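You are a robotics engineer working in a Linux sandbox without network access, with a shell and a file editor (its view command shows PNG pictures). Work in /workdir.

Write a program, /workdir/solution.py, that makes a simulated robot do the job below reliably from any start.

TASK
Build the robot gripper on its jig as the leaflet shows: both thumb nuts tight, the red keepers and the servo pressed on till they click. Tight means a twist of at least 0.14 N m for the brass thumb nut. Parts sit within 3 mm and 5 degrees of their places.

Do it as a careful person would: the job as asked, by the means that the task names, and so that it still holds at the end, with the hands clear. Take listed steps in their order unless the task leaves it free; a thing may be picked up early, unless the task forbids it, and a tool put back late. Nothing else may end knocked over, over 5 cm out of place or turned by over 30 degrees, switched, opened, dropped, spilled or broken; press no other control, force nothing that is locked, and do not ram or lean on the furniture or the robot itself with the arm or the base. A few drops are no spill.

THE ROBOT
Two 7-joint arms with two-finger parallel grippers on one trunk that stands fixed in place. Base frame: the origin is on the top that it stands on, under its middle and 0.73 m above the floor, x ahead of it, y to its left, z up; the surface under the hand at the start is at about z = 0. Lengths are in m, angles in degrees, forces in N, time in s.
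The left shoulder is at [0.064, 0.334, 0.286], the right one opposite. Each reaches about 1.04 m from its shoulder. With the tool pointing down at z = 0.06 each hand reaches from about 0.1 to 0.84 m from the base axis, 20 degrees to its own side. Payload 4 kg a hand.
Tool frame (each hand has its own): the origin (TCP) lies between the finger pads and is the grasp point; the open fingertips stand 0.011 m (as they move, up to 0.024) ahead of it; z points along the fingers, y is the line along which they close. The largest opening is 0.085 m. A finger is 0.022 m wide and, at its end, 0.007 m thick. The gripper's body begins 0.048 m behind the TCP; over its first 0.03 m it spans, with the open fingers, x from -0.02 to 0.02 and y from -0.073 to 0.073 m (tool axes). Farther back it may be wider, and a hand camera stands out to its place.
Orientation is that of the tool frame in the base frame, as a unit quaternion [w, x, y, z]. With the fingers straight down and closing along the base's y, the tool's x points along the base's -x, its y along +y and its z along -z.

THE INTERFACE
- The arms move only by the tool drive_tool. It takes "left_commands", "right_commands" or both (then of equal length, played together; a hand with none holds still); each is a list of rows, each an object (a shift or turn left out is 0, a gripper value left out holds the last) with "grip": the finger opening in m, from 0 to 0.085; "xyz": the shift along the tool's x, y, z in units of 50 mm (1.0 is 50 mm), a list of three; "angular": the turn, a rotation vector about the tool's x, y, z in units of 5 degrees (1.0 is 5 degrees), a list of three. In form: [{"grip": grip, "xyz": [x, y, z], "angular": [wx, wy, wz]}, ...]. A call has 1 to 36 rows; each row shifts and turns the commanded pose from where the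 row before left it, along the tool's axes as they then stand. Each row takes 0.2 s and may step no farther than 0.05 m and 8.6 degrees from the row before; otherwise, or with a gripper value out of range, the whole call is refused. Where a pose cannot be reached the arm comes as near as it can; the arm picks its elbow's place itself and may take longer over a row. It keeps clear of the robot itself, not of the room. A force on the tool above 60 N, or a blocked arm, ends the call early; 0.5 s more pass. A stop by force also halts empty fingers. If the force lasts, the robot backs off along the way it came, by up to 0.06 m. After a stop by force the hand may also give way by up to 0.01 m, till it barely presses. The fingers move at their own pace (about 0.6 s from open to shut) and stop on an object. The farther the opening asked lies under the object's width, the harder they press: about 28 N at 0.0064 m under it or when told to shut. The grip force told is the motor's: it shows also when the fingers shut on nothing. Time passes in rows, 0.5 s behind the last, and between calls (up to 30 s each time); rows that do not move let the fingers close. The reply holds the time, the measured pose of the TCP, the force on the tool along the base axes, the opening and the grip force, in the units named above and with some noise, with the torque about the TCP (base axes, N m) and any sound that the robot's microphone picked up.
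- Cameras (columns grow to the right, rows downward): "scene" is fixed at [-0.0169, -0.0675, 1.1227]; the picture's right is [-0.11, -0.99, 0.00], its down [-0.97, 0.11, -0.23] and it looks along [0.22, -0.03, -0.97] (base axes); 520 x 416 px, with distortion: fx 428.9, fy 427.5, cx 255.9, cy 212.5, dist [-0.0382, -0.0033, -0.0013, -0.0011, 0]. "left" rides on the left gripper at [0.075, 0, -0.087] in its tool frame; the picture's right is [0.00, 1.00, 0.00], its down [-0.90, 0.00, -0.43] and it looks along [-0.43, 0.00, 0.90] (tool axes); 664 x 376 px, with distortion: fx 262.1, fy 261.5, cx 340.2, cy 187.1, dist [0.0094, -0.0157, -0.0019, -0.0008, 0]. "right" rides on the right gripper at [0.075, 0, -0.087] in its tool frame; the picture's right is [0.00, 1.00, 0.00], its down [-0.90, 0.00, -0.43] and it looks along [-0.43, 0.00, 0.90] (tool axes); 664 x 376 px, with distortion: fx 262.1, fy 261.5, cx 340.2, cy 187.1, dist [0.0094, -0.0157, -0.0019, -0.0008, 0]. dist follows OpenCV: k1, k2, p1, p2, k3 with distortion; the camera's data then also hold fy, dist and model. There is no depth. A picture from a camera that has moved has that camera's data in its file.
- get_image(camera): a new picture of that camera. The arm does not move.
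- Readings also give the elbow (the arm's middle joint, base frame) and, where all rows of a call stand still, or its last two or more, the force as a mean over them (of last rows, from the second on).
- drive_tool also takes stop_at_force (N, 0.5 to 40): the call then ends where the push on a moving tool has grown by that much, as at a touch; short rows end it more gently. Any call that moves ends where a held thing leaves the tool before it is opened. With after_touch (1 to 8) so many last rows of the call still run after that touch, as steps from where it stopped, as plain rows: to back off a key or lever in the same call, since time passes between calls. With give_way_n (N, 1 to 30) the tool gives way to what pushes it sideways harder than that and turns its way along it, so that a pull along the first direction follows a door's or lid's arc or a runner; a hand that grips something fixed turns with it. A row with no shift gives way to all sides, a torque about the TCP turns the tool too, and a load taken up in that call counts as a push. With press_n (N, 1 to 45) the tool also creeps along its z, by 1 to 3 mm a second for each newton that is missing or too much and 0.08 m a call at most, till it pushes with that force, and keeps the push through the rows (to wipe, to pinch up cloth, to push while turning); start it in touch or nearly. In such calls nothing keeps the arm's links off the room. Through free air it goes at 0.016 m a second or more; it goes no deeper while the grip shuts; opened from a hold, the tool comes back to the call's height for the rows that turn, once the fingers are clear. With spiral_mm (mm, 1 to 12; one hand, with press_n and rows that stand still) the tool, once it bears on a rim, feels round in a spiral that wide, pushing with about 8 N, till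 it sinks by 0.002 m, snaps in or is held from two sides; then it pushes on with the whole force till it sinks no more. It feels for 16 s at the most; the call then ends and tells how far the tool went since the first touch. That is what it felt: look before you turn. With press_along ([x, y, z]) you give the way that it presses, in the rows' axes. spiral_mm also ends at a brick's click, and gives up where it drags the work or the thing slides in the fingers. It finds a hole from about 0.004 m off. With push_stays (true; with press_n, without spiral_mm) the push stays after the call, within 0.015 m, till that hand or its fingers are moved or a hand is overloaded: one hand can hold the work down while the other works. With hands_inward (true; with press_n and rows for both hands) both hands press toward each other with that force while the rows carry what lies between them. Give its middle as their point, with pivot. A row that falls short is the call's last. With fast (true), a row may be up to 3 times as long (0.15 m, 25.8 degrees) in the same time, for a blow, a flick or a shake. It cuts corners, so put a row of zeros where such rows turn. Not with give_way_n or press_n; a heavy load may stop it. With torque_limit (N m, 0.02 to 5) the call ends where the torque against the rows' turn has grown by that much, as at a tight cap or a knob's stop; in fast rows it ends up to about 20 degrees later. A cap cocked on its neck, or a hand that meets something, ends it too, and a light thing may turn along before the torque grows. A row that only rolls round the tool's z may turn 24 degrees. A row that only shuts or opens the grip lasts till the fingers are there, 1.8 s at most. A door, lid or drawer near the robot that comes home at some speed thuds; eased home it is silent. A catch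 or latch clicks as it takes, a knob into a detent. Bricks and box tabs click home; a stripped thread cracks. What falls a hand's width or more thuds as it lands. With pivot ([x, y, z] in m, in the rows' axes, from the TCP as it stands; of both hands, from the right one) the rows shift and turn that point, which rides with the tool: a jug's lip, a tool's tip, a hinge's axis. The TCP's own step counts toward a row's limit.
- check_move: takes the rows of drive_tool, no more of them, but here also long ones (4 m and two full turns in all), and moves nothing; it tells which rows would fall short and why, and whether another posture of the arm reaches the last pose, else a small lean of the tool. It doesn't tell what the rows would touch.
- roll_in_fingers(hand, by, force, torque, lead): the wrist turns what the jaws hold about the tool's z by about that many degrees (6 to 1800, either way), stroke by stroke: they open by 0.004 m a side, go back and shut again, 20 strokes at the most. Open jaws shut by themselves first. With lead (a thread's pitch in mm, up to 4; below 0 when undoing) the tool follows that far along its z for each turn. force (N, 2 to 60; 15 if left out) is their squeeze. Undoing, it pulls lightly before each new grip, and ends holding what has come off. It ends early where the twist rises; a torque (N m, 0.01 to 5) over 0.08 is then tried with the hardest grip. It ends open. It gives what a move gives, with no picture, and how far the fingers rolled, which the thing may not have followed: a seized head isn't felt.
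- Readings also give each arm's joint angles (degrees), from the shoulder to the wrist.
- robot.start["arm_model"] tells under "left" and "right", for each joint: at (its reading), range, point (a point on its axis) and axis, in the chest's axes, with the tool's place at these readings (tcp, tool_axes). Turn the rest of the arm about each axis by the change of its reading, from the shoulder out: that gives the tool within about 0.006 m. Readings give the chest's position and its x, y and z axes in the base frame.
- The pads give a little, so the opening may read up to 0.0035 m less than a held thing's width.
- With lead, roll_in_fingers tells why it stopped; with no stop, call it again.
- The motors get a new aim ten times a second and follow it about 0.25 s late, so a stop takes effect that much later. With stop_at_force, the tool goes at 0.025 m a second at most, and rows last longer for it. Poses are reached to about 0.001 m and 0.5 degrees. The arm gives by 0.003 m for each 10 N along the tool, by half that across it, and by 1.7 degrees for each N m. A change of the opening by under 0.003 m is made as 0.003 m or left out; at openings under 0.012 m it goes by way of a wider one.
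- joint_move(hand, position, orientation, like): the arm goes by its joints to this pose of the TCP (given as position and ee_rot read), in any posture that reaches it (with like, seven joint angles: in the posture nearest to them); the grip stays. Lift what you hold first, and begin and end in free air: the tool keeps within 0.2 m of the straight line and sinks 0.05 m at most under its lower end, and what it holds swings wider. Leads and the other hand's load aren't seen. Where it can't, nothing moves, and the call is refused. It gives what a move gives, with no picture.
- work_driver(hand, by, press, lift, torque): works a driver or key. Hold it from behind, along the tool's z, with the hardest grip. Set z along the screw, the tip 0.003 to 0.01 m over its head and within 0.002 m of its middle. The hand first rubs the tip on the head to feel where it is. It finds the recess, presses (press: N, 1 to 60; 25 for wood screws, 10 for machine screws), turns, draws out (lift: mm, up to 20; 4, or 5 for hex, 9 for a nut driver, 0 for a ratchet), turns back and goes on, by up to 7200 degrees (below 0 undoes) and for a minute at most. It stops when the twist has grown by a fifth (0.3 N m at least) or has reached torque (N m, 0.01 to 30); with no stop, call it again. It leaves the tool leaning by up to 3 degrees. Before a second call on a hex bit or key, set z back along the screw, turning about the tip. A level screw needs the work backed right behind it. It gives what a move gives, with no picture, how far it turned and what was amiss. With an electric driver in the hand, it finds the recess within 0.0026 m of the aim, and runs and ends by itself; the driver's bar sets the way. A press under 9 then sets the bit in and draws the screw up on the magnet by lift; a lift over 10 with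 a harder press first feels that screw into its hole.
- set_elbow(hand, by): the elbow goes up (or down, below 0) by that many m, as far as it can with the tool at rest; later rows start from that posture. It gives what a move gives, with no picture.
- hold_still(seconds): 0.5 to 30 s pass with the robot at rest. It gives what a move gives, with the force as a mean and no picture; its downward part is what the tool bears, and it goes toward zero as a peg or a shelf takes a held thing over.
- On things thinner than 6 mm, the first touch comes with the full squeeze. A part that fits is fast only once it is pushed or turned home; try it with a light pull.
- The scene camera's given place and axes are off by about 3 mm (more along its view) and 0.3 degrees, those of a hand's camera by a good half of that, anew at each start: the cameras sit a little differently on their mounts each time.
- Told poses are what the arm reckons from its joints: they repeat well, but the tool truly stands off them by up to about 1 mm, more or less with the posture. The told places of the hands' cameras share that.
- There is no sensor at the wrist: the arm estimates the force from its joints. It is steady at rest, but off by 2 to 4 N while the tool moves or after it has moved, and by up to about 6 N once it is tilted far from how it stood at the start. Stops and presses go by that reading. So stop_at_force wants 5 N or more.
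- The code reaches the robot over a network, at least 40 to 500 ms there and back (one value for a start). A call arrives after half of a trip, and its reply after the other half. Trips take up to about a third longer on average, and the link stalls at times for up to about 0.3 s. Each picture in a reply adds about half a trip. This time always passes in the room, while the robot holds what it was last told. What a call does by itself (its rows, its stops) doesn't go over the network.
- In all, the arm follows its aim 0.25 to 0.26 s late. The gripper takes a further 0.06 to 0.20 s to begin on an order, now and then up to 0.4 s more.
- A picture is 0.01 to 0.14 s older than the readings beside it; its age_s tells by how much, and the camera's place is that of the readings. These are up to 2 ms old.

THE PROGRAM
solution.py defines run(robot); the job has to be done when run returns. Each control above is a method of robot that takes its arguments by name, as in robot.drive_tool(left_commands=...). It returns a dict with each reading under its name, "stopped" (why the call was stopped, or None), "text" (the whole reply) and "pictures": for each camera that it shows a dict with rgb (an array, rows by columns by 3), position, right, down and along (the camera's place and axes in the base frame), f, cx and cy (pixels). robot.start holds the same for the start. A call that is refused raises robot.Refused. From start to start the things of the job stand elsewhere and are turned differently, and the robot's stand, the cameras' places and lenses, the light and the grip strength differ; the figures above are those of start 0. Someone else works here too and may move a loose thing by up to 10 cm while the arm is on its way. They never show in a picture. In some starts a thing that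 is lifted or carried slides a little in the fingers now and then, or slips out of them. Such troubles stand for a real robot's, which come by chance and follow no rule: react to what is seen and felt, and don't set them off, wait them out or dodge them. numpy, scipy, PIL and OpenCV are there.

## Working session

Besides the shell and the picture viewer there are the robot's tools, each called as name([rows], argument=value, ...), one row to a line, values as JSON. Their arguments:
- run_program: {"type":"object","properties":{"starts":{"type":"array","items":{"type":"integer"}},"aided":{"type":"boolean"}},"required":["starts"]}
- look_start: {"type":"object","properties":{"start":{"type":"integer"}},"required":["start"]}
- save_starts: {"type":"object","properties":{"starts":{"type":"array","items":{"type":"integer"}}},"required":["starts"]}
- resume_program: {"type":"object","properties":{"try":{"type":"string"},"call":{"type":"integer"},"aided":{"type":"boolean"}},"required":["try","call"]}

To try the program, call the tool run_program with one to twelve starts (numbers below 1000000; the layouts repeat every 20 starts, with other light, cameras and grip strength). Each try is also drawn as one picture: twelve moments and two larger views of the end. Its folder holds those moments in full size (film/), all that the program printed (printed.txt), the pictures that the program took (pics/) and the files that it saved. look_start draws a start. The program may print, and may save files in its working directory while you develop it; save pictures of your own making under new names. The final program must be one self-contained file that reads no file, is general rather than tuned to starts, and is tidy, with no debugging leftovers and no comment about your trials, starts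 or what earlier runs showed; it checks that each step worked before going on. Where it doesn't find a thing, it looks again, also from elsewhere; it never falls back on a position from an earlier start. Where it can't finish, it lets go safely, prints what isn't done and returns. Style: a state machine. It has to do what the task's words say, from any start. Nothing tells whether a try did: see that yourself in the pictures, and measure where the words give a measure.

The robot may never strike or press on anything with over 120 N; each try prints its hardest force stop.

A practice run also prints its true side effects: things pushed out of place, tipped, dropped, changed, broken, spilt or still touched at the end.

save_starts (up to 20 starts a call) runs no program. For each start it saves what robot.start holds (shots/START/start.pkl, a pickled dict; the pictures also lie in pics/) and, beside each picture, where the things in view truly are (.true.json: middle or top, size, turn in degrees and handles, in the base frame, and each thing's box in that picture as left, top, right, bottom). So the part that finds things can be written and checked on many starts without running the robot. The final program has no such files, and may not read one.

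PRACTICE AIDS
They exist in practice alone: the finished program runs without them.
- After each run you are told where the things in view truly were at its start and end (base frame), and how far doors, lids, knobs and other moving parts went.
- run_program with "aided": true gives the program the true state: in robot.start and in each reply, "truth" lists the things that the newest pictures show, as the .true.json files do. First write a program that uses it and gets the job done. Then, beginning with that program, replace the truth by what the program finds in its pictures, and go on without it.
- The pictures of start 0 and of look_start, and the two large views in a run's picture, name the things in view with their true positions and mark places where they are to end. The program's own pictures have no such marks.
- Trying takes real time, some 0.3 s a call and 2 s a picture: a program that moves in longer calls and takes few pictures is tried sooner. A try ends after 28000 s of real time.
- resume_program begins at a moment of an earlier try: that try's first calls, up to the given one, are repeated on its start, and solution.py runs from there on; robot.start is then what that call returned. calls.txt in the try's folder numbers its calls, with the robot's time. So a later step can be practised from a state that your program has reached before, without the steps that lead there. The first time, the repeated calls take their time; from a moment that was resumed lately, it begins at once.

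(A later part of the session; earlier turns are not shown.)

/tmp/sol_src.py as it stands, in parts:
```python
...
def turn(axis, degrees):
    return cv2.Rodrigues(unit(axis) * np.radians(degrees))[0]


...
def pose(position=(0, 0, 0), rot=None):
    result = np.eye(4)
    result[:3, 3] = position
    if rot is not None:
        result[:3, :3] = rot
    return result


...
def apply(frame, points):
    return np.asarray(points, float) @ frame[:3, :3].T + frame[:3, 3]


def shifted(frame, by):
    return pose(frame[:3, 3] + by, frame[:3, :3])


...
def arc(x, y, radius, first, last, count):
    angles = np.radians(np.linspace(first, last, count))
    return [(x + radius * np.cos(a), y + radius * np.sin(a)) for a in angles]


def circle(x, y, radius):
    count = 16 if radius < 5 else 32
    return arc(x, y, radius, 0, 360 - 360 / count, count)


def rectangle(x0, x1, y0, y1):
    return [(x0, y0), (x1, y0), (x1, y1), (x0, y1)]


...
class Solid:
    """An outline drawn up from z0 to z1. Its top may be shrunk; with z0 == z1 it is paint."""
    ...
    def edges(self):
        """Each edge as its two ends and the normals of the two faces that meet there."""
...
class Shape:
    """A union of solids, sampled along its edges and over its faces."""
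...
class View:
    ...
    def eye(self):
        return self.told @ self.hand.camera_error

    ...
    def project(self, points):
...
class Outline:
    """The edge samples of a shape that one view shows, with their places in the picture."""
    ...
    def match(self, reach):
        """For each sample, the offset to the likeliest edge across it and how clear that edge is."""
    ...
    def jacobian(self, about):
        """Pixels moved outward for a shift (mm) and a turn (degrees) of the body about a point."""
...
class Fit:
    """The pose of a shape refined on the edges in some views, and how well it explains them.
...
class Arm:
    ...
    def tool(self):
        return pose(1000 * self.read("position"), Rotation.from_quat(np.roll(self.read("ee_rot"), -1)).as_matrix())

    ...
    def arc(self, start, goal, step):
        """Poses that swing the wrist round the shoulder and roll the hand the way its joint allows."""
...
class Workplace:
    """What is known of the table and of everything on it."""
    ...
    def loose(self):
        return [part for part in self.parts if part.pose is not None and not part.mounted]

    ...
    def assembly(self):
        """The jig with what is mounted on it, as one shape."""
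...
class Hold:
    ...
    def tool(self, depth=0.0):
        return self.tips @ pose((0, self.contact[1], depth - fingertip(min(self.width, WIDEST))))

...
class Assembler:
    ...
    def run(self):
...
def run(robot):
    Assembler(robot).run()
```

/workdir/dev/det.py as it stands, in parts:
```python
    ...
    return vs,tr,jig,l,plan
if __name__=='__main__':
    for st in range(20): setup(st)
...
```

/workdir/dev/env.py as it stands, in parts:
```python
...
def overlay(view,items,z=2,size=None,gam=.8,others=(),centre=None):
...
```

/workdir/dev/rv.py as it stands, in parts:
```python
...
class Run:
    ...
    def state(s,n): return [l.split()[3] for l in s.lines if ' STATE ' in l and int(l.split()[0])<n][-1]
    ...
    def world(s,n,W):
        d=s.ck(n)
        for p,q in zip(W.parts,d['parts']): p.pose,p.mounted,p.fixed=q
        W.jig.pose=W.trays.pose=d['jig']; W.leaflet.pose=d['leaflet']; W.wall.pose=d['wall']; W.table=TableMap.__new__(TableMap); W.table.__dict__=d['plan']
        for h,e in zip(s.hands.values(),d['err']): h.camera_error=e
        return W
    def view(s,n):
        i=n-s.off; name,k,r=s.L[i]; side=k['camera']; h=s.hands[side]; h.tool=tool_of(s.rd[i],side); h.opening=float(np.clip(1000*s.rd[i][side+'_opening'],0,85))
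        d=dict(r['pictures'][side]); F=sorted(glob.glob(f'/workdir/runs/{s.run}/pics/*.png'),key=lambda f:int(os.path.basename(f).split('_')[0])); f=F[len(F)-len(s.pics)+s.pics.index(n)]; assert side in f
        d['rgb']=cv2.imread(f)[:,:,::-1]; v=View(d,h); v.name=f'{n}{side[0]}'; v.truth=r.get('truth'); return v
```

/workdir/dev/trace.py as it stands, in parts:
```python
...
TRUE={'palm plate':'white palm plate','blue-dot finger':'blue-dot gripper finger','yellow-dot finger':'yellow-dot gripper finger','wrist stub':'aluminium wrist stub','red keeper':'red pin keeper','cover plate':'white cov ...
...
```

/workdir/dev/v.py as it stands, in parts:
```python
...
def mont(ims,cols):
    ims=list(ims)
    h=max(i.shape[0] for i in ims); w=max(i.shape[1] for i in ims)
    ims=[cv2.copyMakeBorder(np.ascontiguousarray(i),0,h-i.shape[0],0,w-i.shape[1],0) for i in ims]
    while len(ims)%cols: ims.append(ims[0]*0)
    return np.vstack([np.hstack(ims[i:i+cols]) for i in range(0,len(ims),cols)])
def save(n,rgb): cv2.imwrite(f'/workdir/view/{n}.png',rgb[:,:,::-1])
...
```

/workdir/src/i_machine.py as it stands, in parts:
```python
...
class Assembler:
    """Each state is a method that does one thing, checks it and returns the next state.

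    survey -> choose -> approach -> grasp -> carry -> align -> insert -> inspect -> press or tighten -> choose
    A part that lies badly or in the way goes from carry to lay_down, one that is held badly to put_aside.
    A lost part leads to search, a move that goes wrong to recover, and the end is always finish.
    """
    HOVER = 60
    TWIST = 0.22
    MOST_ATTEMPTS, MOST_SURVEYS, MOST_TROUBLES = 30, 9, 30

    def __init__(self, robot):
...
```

View /workdir/view/a.png

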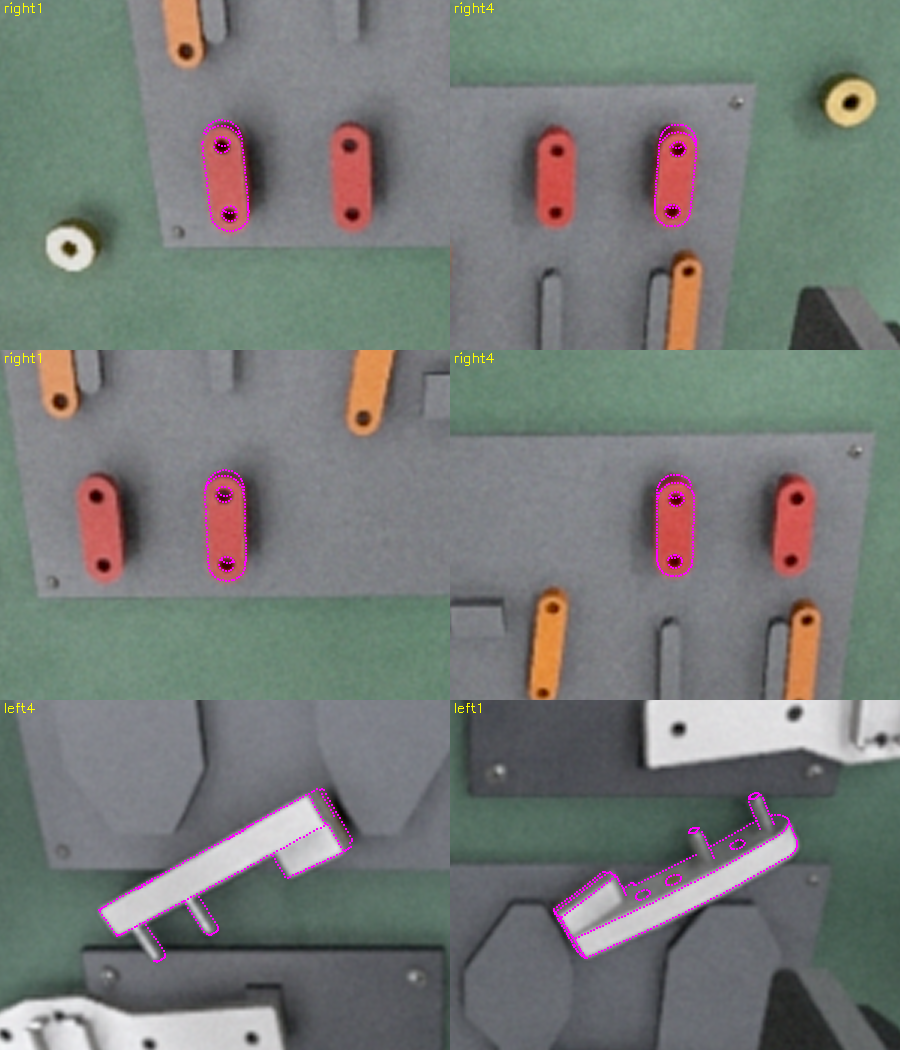

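```bash
cd /workdir/dev; cat > /tmp/t2.py <<'E'
from rv import *
SH=[np.array([60,330,286.]),np.array([60,-330,286.])]; W=Workplace(SH); ims=[]
for run in('016_start0','016_start13','016_start17'):
    R=Run(run); ns=[int(l.split()[0]) for l in R.lines if 's held ' in l and '!' not in l][-2:] if run[-2:]!='17' else [599,603]
    for n in [R.pics[R.pics.index(ns[0])-2],R.pics[R.pics.index(ns[0])-1]]+ns[-1:]:
        v=R.view(n); t=[t for t in v.truth if 'servo' in t['name']][0]; ims.append(overlay(v,[],3 if n!=ns[-1] else 2,(430,400),centre=v.project(1000*np.array(t['centre'])),gam=.6)); print(t)
save('a',mont(ims,3))
E
python3 - < /tmp/t2.py | cut -c1-250; cat shapefit.py | sed -n 1,86p | cut -c1-220
```

```text
{'name': 'black servo', 'centre': [0.636, -0.372, 0.019], 'size': [0.053, 0.02, 0.039], 'yaw': 32.0, 'tilt': 7, 'foot_top_z': [-0.004, 0.041]}
{'name': 'black servo', 'centre': [0.636, -0.374, 0.019], 'size': [0.053, 0.02, 0.039], 'yaw': 32.0, 'tilt': 6, 'foot_top_z': [-0.004, 0.041]}
{'name': 'black servo', 'centre': [0.328, -0.062, 0.072], 'size': [0.053, 0.02, 0.039], 'yaw': -180.0, 'tilt': 0, 'foot_top_z': [0.052, 0.092]}
{'name': 'black servo', 'centre': [0.515, -0.143, 0.019], 'size': [0.053, 0.02, 0.039], 'yaw': -171.0, 'tilt': 7, 'foot_top_z': [-0.004, 0.041]}
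{'name': 'black servo', 'centre': [0.515, -0.143, 0.019], 'size': [0.053, 0.02, 0.039], 'yaw': -171.0, 'tilt': 7, 'foot_top_z': [-0.004, 0.041]}
{'name': 'black servo', 'centre': [0.328, 0.139, 0.074], 'size': [0.053, 0.02, 0.039], 'yaw': -180.0, 'tilt': 0, 'foot_top_z': [0.055, 0.094]}
{'name': 'black servo', 'centre': [0.151, -0.187, 0.019], 'size': [0.053, 0.02, 0.039], 'yaw': -122.0, 'tilt': 7, 'foot_top_z': [-0.004, 0.041]}
{'name': 'black servo', 'centre': [0.151, -0.187, 0.019], 'size': [0.053, 0.02, 0.039], 'yaw': -122.0, 'tilt': 7, 'foot_top_z': [-0.004, 0.041]}
{'name': 'black servo', 'centre': [0.327, -0.063, 0.073], 'size': [0.053, 0.02, 0.039], 'yaw': 0.0, 'tilt': 1, 'foot_top_z': [0.053, 0.094]}
from env import *
from types import SimpleNamespace as NS
def pin(x,y,r,z0,z1,tint,ch,tr): return [Solid(circle(x,y,r),z0,z1-ch,tint),Solid(circle(x,y,r),z1-ch,z1,tint,shrink=tr/r)]
def jig(p):
    fo=arc(p.ax,p.ay,p.ar,104.5,284.5,11)+[(p.f1x,p.f1y),(p.f2x,p.f2y),(p.ex,p.f3y),(p.ex,p.iy),(p.f4x,p.iy),(p.f5x,p.f5y),(p.f6x,p.f6y)]
    S=[Solid(rectangle(-p.L,p.L,-p.W,p.W),-8,0,'grey'),Solid(symmetric([(p.x0,p.y0),(p.x1,p.y1),(p.x2,p.y1),(p.x3,p.y3)]),0,0,'grey',line=True),
       Solid(fo,0,0,'grey',line=True),Solid(mirrored(fo),0,0,'grey',line=True),Solid(circle(p.dx,-p.dy,p.dr),0,0,'blue'),Solid(circle(p.dx,p.dy,p.dr),0,0,'yellow'),
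       Solid(rectangle(p.bx0,p.bx1,-p.by,p.by),0,p.bh,'grey')]
    for x,y in [(p.p1x,p.p1y),(p.p2x,p.p2y),(p.q1x,p.q1y),(p.q1x,-p.q1y),(p.q2x,p.q2y),(p.q2x,-p.q2y)]: S+=pin(x,y,p.r,0,p.h,'grey',p.ch,p.tr)
    return S
JIG0=dict(ax=40.5,ay=-56,ar=10.6,f1x=70,f1y=-59.3,f2x=100,f2y=-49,ex=134.3,f3y=-35,iy=-24.5,f4x=93,f5x=94,f5y=-28.3,f6x=66,f6y=-38,L=144.5,W=77.3,x0=-83.5,y0=18.3,x1=-55.5,y1=29.6,x2=37.5,x3=64,y3=12.7,dx=104.5,dy=60.3,d
def palm(p):
    S=[Solid(symmetric([(-p.L,p.y0),(p.x1,p.W),(p.x2,p.W),(p.L,p.y3)]),0,p.t,'white',holes=[circle(p.h1x,p.h1y,p.hr),circle(p.h2x,p.h2y,p.hr)])]
    for x in (p.s1,p.s2): S+=pin(x,0,p.sr,p.t,p.sh,'grey',p.sch,p.str)
    for x,y,h in [(p.gx,p.gy,p.h2),(p.gx,-p.gy,p.h),(p.lx,p.ly,p.h),(p.lx,-p.ly,p.h)]: S+=pin(x,y,p.r,p.t,h,'grey',p.ch,p.tr)
    return S+[Solid(circle(p.px,0,p.pr),p.t,p.ph,'white')]
PALM0=dict(L=72,y0=17.5,x1=-44,W=28,x2=46,y3=12,t=12,h1x=-36,h1y=19,h2x=38,h2y=-19.7,hr=3,s1=-60,s2=-14,sr=2.6,sh=42,sch=.8,str=2,gx=22,gy=15.7,lx=50,ly=9,r=2.6,h=28,h2=28,ch=1.5,tr=1.7,px=66,pr=4,ph=21.5)
def cover(p):
    S=[Solid([(-p.L,-p.w),(p.x1,-p.w),(p.x2,p.ya),(p.x3,p.ya),(p.L,-p.y4),(p.L,p.y4),(p.x3,p.yb),(p.x2,p.yb),(p.x1,p.w),(-p.L,p.w)],0,p.t,'white',
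        holes=[circle(p.s1,0,p.sr),circle(p.s2,0,p.sr),circle(p.gx,p.gy,p.br),circle(p.gx,-p.gy,p.hr),circle(p.lx,p.ly,p.hr),circle(p.lx,-p.ly,p.hr)])]
    a,b=p.gx-p.pw,p.gx+p.pw
    for r in [(a-p.wt,a,p.p0,p.p1),(b,b+p.wt,p.p0,p.p1),(a,b,p.p1,p.p1+p.wt),(a,p.gx-p.sl,p.p0-p.wt,p.p0),(p.gx+p.sl,b,p.p0-p.wt,p.p0)]: S.append(Solid(rectangle(*r),p.t,p.H,'white'))
    return S
COVER0=dict(L=72,w=14,x1=-10,x2=9,x3=36,ya=-24,yb=30.3,y4=8,t=10,s1=-60,s2=-14,sr=3.1,gx=22,gy=15.7,br=6,hr=3.1,lx=50,ly=9,pw=10.3,wt=2.5,p0=-14.6,p1=26,sl=4.5,H=16)
def finger(p,m=lambda o:o,tint='blue'):
    F=lambda o:[tuple(turn(Z,p.pa)[:2,:2]@q) for q in o]
    out=arc(0,0,p.R,90,270,11)+[(p.o1x,-p.R),(p.o2x,p.o2y)]+F([(p.u1,p.v0),(p.u1,p.v2),(p.u00,p.v2)])+[(p.i2x,p.i2y),(p.i1x,p.R)]
    S=[Solid(m(out),0,p.t,'white',holes=[m(circle(p.h1x,p.h1y,p.hr)),m(circle(p.h2x,p.h2y,p.hr))]),Solid(m(circle(p.dx,p.dy,p.dr)),p.t,p.t,tint),
       Solid(m(F(rectangle(p.u0,p.u1,p.v1,p.v2))),p.t,p.H,'white'),Solid(m(F(rectangle(p.w0,p.w1,p.v2,p.v3))),p.z0,p.z1,'orange')]
    for x in (0,p.px): S+=pin(x,0,p.r,p.t,p.h,'grey',p.ch,p.tr)
    return S
FIN0=dict(R=9.1,o1x=30,o2x=62,o2y=-6.5,pa=-14.5,u1=92.5,v0=22.5,v2=30,u00=54.5,i2x=60,i2y=12,i1x=29,t=12,h1x=14,h1y=0,h2x=60,h2y=2.5,hr=3,dx=45.5,dy=.8,dr=3.5,u0=62,v1=24,H=22,w0=63,w1=92,v3=33.5,z0=1,z1=21,px=29,r=2.6,h
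def stub(p):
    bar=[q for x,y,a in [(p.x1-2.5,p.w-2.5,0),(p.x0+2.5,p.w-2.5,90),(p.x0+2.5,2.5-p.w,180),(p.x1-2.5,2.5-p.w,270)] for q in arc(x,y,2.5,a,a+90,4)]
    S=[Solid(bar,0,p.t,'grey',holes=[circle(-60,0,p.hr),circle(p.s2,0,p.hr)]),Solid(circle(0,0,p.R),p.e0,p.e1,'grey',frame=pose((0,0,p.cz),turn(Y,90)))]
    for x in (p.k1,p.k2): S.append(Solid(circle(x,0,p.kr),p.cz+p.R-.5,p.kh,'black'))
    return S
STUB0=dict(x1=-3,x0=-77,w=12,t=9.5,hr=3.1,s2=-14,R=10.3,e0=-125,e1=-75,cz=4.75,k1=-83,k2=-92,kr=2.7,kh=16)
def gear(p,n,tint,hub):
    a=np.degrees(np.arcsin(p.w/p.R)); out=arc(p.L,0,p.w,-90,90,11); pol=lambda r,d:(r*np.cos(np.radians(d)),r*np.sin(np.radians(d)))
    out+=arc(0,0,p.R,a,p.a0-p.bw,14)[:-1]
    for i in range(n):
        c=p.a0+p.pitch*i; out+=[pol(p.R,c-p.bw),pol(p.T,c-p.tw),pol(p.T,c+p.tw),pol(p.R,c+p.bw)]
    out+=arc(0,0,p.R,c+p.bw,360-a,14)[1:]
    S=[Solid(out,0,p.t,tint,holes=[circle(0,0,p.hr),circle(p.L,0,p.hr)])]
    if hub: S.append(Solid(circle(0,0,p.br),p.t,p.bh,tint,holes=[circle(0,0,p.bhr)]))
    return S
BG0=dict(w=6.5,R=13.4,L=48,a0=89,pitch=22.5,bw=7,tw=2,T=17.6,t=9,hr=3.05)
YG0=dict(BG0,a0=170,br=5.5,bh=16,bhr=3.05)
def bar(p,tint): return [Solid(stadium(-p.a,p.a,p.R),0,p.t,tint,holes=[circle(-p.b,0,p.hr),circle(p.b,0,p.hr)])]
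def nut(p): return [Solid(circle(0,0,p.R),0,p.t,'brass',holes=[circle(0,0,p.hr)])]
def servo(p):
    b=rectangle(-p.L,p.L,-p.W,p.W)
    return [Solid(b,0,p.b0,'black'),Solid(rectangle(-p.L-.01,p.L+.01,-p.W-.01,p.W+.01),p.b0,p.b1,'blue'),Solid(b,p.b1,p.H,'black'),Solid(rectangle(-p.lx,p.lx,-p.ly,p.ly),p.H,p.H,'white'),
      Solid(rectangle(-p.tl,p.tl,-p.tw,p.tw),p.t0,p.t1,'black'),Solid(circle(p.sx,0,p.sr),p.sz,0,'brass'),Solid(rectangle(p.cx,-p.L,-p.cw,p.cw),p.c0,p.c1,'grey')]
SERVO0=dict(L=20,W=10,b0=17,b1=28,H=36,lx=13.5,ly=7,tl=26.5,tw=9.5,t0=8,t1=10.5,sx=10,sr=2.6,sz=-3.5,cx=-22.5,cw=3.5,c0=28,c1=33)
def refine(name,make,p0,sets,fixed=(),rounds=(5,3,2,1.5,1.5),prior=1.5,slack=(1.0,1.0,1.0,.5,.5,.5),show=8,gam=.8):
    "sets: (views, guess). per-view pose free within slack of the set's pose"
    p=dict(p0); keys=[k for k in p if k not in fixed]; big=name in('jig',) or 'tray' in name
    mk=lambda p:Shape(make(NS(**p)),*( (1,2.0) if big else (.5,1.0)))
    sh=mk(p); items=[]
    for views,g in sets:
        f=Fit(sh,g,views,reaches=(14,10,7,5,4),most=1500); print(name,'set pose',f.pose[:3,3],round(bearing(f.pose[:3,0]),1),round(angle(f.pose[:3,2],Z),1))
        items+=[[v,f.pose,f.pose] for v in views]
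    for reach in rounds:
        sh=mk(p); E0=sh.edges; dP=[]
        for k in keys:
            E=np.vstack([s.edges() for s in make(NS(**{**p,k:p[k]+.01}))]); d=(E-E0)/.01 if E.shape==E0.shape else E0*0
            dP.append(d[sh.edge,0]*(1-sh.share[:,None])+d[sh.edge,1]*sh.share[:,None])
        dP=np.stack(dP,-1); H=np.eye(len(keys))/prior**2; g=-np.array([p[k]-p0[k] for k in keys])/prior**2; sc=[]
        for it in items:
            v=it[0]; f=Fit(sh,it[1],[v],slack=(3,3,3,1,1,1),reaches=(reach+2,reach),most=2500); it[1]=f.pose; sc.append(f.edges)
            o=Outline(sh,f.pose,v,(),4000)
            if len(o.points)<20: continue
            r,c=o.match(reach); J=o.jacobian(apply(f.pose,sh.centre)); Js=np.einsum('ni,nik->nk',J[:,:3]@f.pose[:3,:3],dP[o.index])
            w=c**2*o.length/(1+(r/(reach*.45))**2)**2
            A=J.T@(w[:,None]*J)+np.diag(1/np.square([3,3,3,1,1,1.])); B=J.T@(w[:,None]*Js); Ai=np.linalg.inv(A)
            H+=Js.T@(w[:,None]*Js)-B.T@Ai@B; g+=Js.T@(w*r)-B.T@Ai@(J.T@(w*r))
        d=np.linalg.solve(H,g)
        for k,x in zip(keys,d): p[k]+=x
    sd=np.sqrt(np.diag(np.linalg.inv(H)))
    print(name,'edges',np.round(sc,2)); print('  ',','.join(f'{k}={p[k]:.2f}'+('?' if s>.25 else '') for k,s in zip(keys,sd)))
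    sh=mk(p); idx=np.linspace(0,len(items)-1,min(show,len(items))).astype(int)
    return p,sh,items,[overlay(items[i][0],[(sh,items[i][1])],None,(440,300),gam) for i in idx]
def V(pat,skip=()):
    h={}; return [mkview(f,h) for f in sorted(glob.glob('/workdir/runs/'+pat+'.pkl')) if not any(f.endswith(s+'.pkl') for s in skip)]
```

View /workdir/view/a.png

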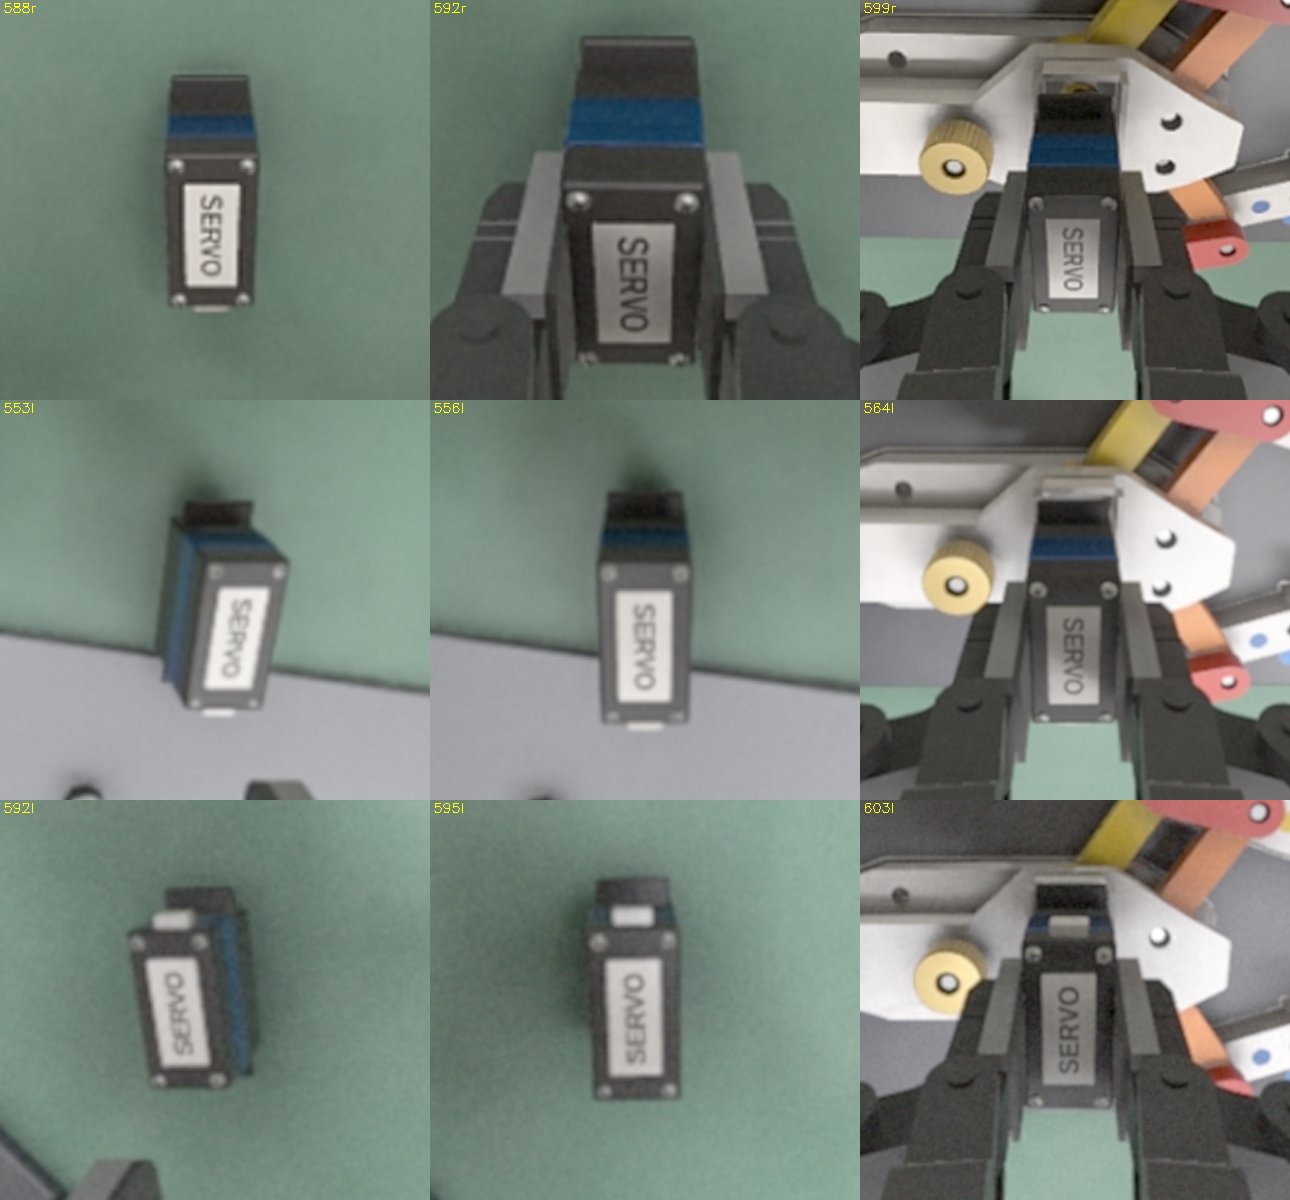

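```bash
cd /workdir/dev; cat > ds.py <<'E'
"dataset of close views with truth"
from rv import *
SH=[np.array([60,330,286.]),np.array([60,-330,286.])]
exec([l for l in open('trace.py') if l.startswith('TRUE=')][0])
def pictures(runs,name,states,W):
    for run in runs:
        R=Run(run); cur=None; L={}
        for l in R.lines:
            w=l.split()
            if len(w)>3 and w[2]=='plan': L[int(w[0])]=name in l
        for n in R.pics:
            k=[i for i in L if i<n]
            if k and L[max(k)] and R.state(n) in states:
                R.world(n,W); v=R.view(n); v.name=run[-2:]+':'+v.name; v.state=R.state(n); v.n=n; v.R=R
                T=[t for t in v.truth or [] if t['name']==TRUE.get(name,name)]
                v.t=min(T,key=lambda t:np.linalg.norm(1000*np.array(t['centre'])-v.tool[:3,3])) if T else None
                yield v
E
cat > sf3.py <<'E'
from ds import *
from types import SimpleNamespace as NS
def refine(make,p0,items,fixed=(),rounds=(4,3,2,1.5,1.5),prior=1.5):
    p=dict(p0); keys=[k for k in p if k not in fixed]; mk=lambda p:Shape(make(NS(**p)),.5,1.0)
    for reach in rounds:
        sh=mk(p); E0=sh.edges; dP=[]
        for k in keys:
            E=np.vstack([s.edges() for s in make(NS(**{**p,k:p[k]+.01}))]); d=(E-E0)/.01 if E.shape==E0.shape else E0*0
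            dP.append(d[sh.edge,0]*(1-sh.share[:,None])+d[sh.edge,1]*sh.share[:,None])
        dP=np.stack(dP,-1); H=np.eye(len(keys))/prior**2; g=-np.array([p[k]-p0[k] for k in keys])/prior**2; sc=[]
        for it in items:
            v,T,slack=it; f=Fit(sh,T,[v],slack=slack,reaches=(reach+5,reach+2,reach),most=2500); it[1]=f.pose; sc.append(f.edges)
            o=Outline(sh,f.pose,v,(),4000)
            r,c=o.match(reach); J=o.jacobian(apply(f.pose,sh.centre)); Js=np.einsum('ni,nik->nk',J[:,:3]@f.pose[:3,:3],dP[o.index])
            w=c**2*o.length/(1+(r/(reach*.45))**2)**2
            A=J.T@(w[:,None]*J)+np.diag(1/np.square(slack)); B=J.T@(w[:,None]*Js); Ai=np.linalg.inv(A)
            H+=Js.T@(w[:,None]*Js)-B.T@Ai@B; g+=Js.T@(w*r)-B.T@Ai@(J.T@(w*r))
        d=np.linalg.solve(H,g)
        for k,x in zip(keys,d): p[k]+=x
    sd=np.sqrt(np.diag(np.linalg.inv(H)))
    print('edges',np.round(sc,2)); print('  ',','.join(f'{k}={p[k]:.2f}'+('?' if s>.25 else '') for k,s in zip(keys,sd)))
    return p,mk(p)
if __name__=='__main__':
  W=Workplace(SH); items=[]; part=W.parts[-1]
  for v in pictures(['016_start0','016_start1','016_start13','016_start17'],'servo',('approach','grasp','inspect'),W):
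    t=v.t
    if v.state=='inspect':
        if t['tilt']>1: continue
        items.append([v,shifted(Fit(W.assembly(),W.jig.pose,[v],W.loose(),(2,2,1.5,.1,.1,.3),most=2500).pose@part.seat,1.5*Z),(1,1,.01,.01,.01,1)])
    elif t['centre'][2]<.025 and t['tilt'] in(6,7):
        rot=turn(Z,t['yaw']+180)@turn(Y,-6.6); c=1000*np.array(t['centre'])-.2*Z
        items.append([v,pose(c-rot@part.shape.centre,rot),(3,3,.01,.01,.01,3)])
    else: continue
    v.tints=v.tints.astype('float16')
  print([i[0].name for i in items])
  def rr(L,W_,r): return [q for x,y,a in [(L-r,W_-r,0),(r-L,W_-r,90),(r-L,r-W_,180),(L-r,r-W_,270)] for q in arc(x,y,r,a,a+90,2)]
  def servo(p):
    return [Solid(rr(p.L,p.W,p.r),0,p.b0,'black'),Solid(rr(p.L+.01,p.W+.01,p.r),p.b0,p.b1,'blue'),Solid(rr(p.L,p.W,p.r),p.b1,p.H,'black'),Solid(rectangle(-p.lx,p.lx,-p.ly,p.ly),p.H2,p.H2,'white'),
      Solid(rectangle(-p.tl,p.tl,-p.tw,p.tw),p.t0,p.t1,'black'),Solid(circle(10,0,2.65),-3,0,'brass'),Solid(rectangle(p.cx,-p.L,-p.cw,p.cw),p.c0,p.c1,'grey')]
  p0=dict(L=20,W=10,r=.6,b0=17,b1=28,H=35.7,H2=36.2,lx=13.35,ly=5.9,tl=26.5,tw=9,t0=7.8,t1=10.2,cx=-23,cw=4,c0=28,c1=33)
  p,sh=refine(servo,p0,items)
  save('a',mont([overlay(v,[(sh,T)],None,(320,380),.6) for v,T,_ in items[::max(1,len(items)//12)][:12]],4))
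E
python3 sf3.py
```

```text
['t0:565r', 't0:568r', 't0:572r', 't0:585r', 't0:588r', 't0:592r', 't0:609r', 't1:527r', 't1:530r', 't1:534r', 't1:548r', '13:553l', '13:556l', '13:560l', '13:573l', '17:561l', '17:564l', '17:570l', '17:592l', '17:595l', '17:599l']
edges [0.72 0.77 0.65 0.83 0.81 0.69 0.84 0.74 0.83 0.78 0.81 0.74 0.79 0.63 0.8  0.66 0.67 0.56 0.67 0.73 0.7 ]
   L=19.27,W=9.87,r=0.04,b0=17.00?,b1=28.01?,H=35.89,H2=36.29,lx=13.14,ly=5.64,tl=26.59,tw=9.02,t0=9.17,t1=10.49,cx=-23.02,cw=4.01,c0=28.50?,c1=33.27
```

View /workdir/view/a.png

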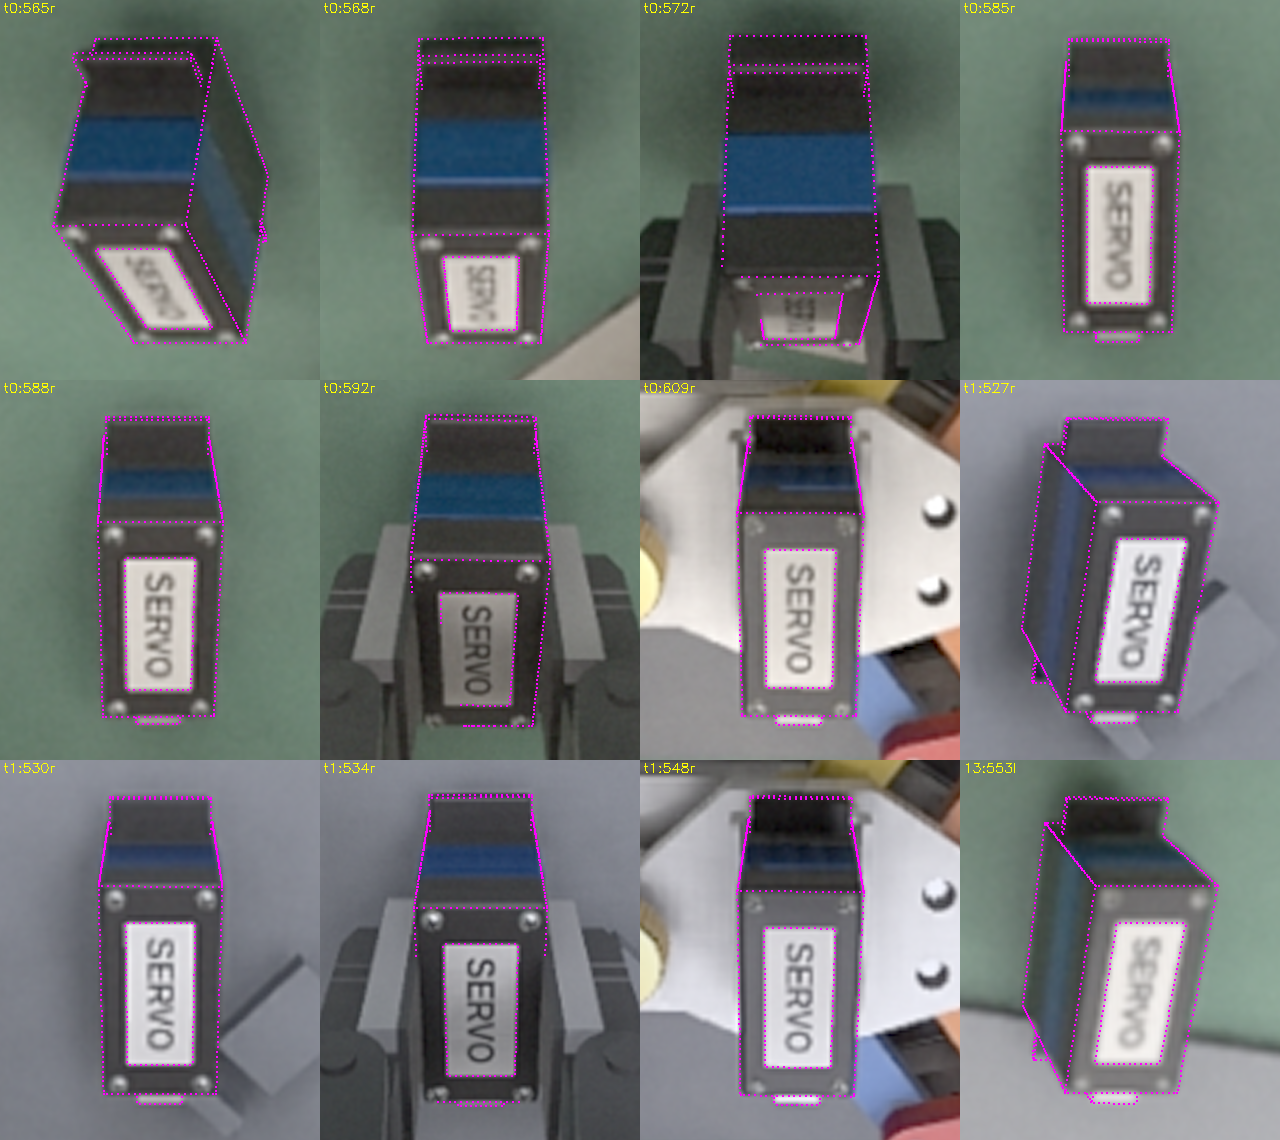

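```bash
cd /workdir; ls; wc -l src/*.py dev/*.py; free -m; nproc
```

```text
dev
pics
runs
shots
solution.py
src
start0
view
   100 src/a_geometry.py
   196 src/b_shapes.py
    55 src/c0_gripper.py
   142 src/c1_parts.py
   108 src/c2_kinds.py
   262 src/d_vision.py
   191 src/e_search.py
   150 src/f_arm.py
   170 src/g_workplace.py
   270 src/h_planner.py
   333 src/i_machine.py
    44 dev/ba.py
     9 dev/build.py
     7 dev/cl.py
    31 dev/det.py
    23 dev/det2.py
    16 dev/det3.py
    14 dev/drift.py
    17 dev/ds.py
     6 dev/ed.py
    11 dev/elb.py
    34 dev/env.py
    13 dev/mont.py
    17 dev/plan_test.py
    28 dev/rv.py
     9 dev/sf1.py
    15 dev/sf2.py
    42 dev/sf3.py
    86 dev/shapefit.py
    11 dev/tr.py
    75 dev/trace.py
    31 dev/v.py
    72 dev/xarm.py
    63 dev/xlib.py
  2651 total
               total        used        free      shared  buff/cache   available
Mem:            3984         364        3274          13         568        3620
Swap:              0           0           0
2
```

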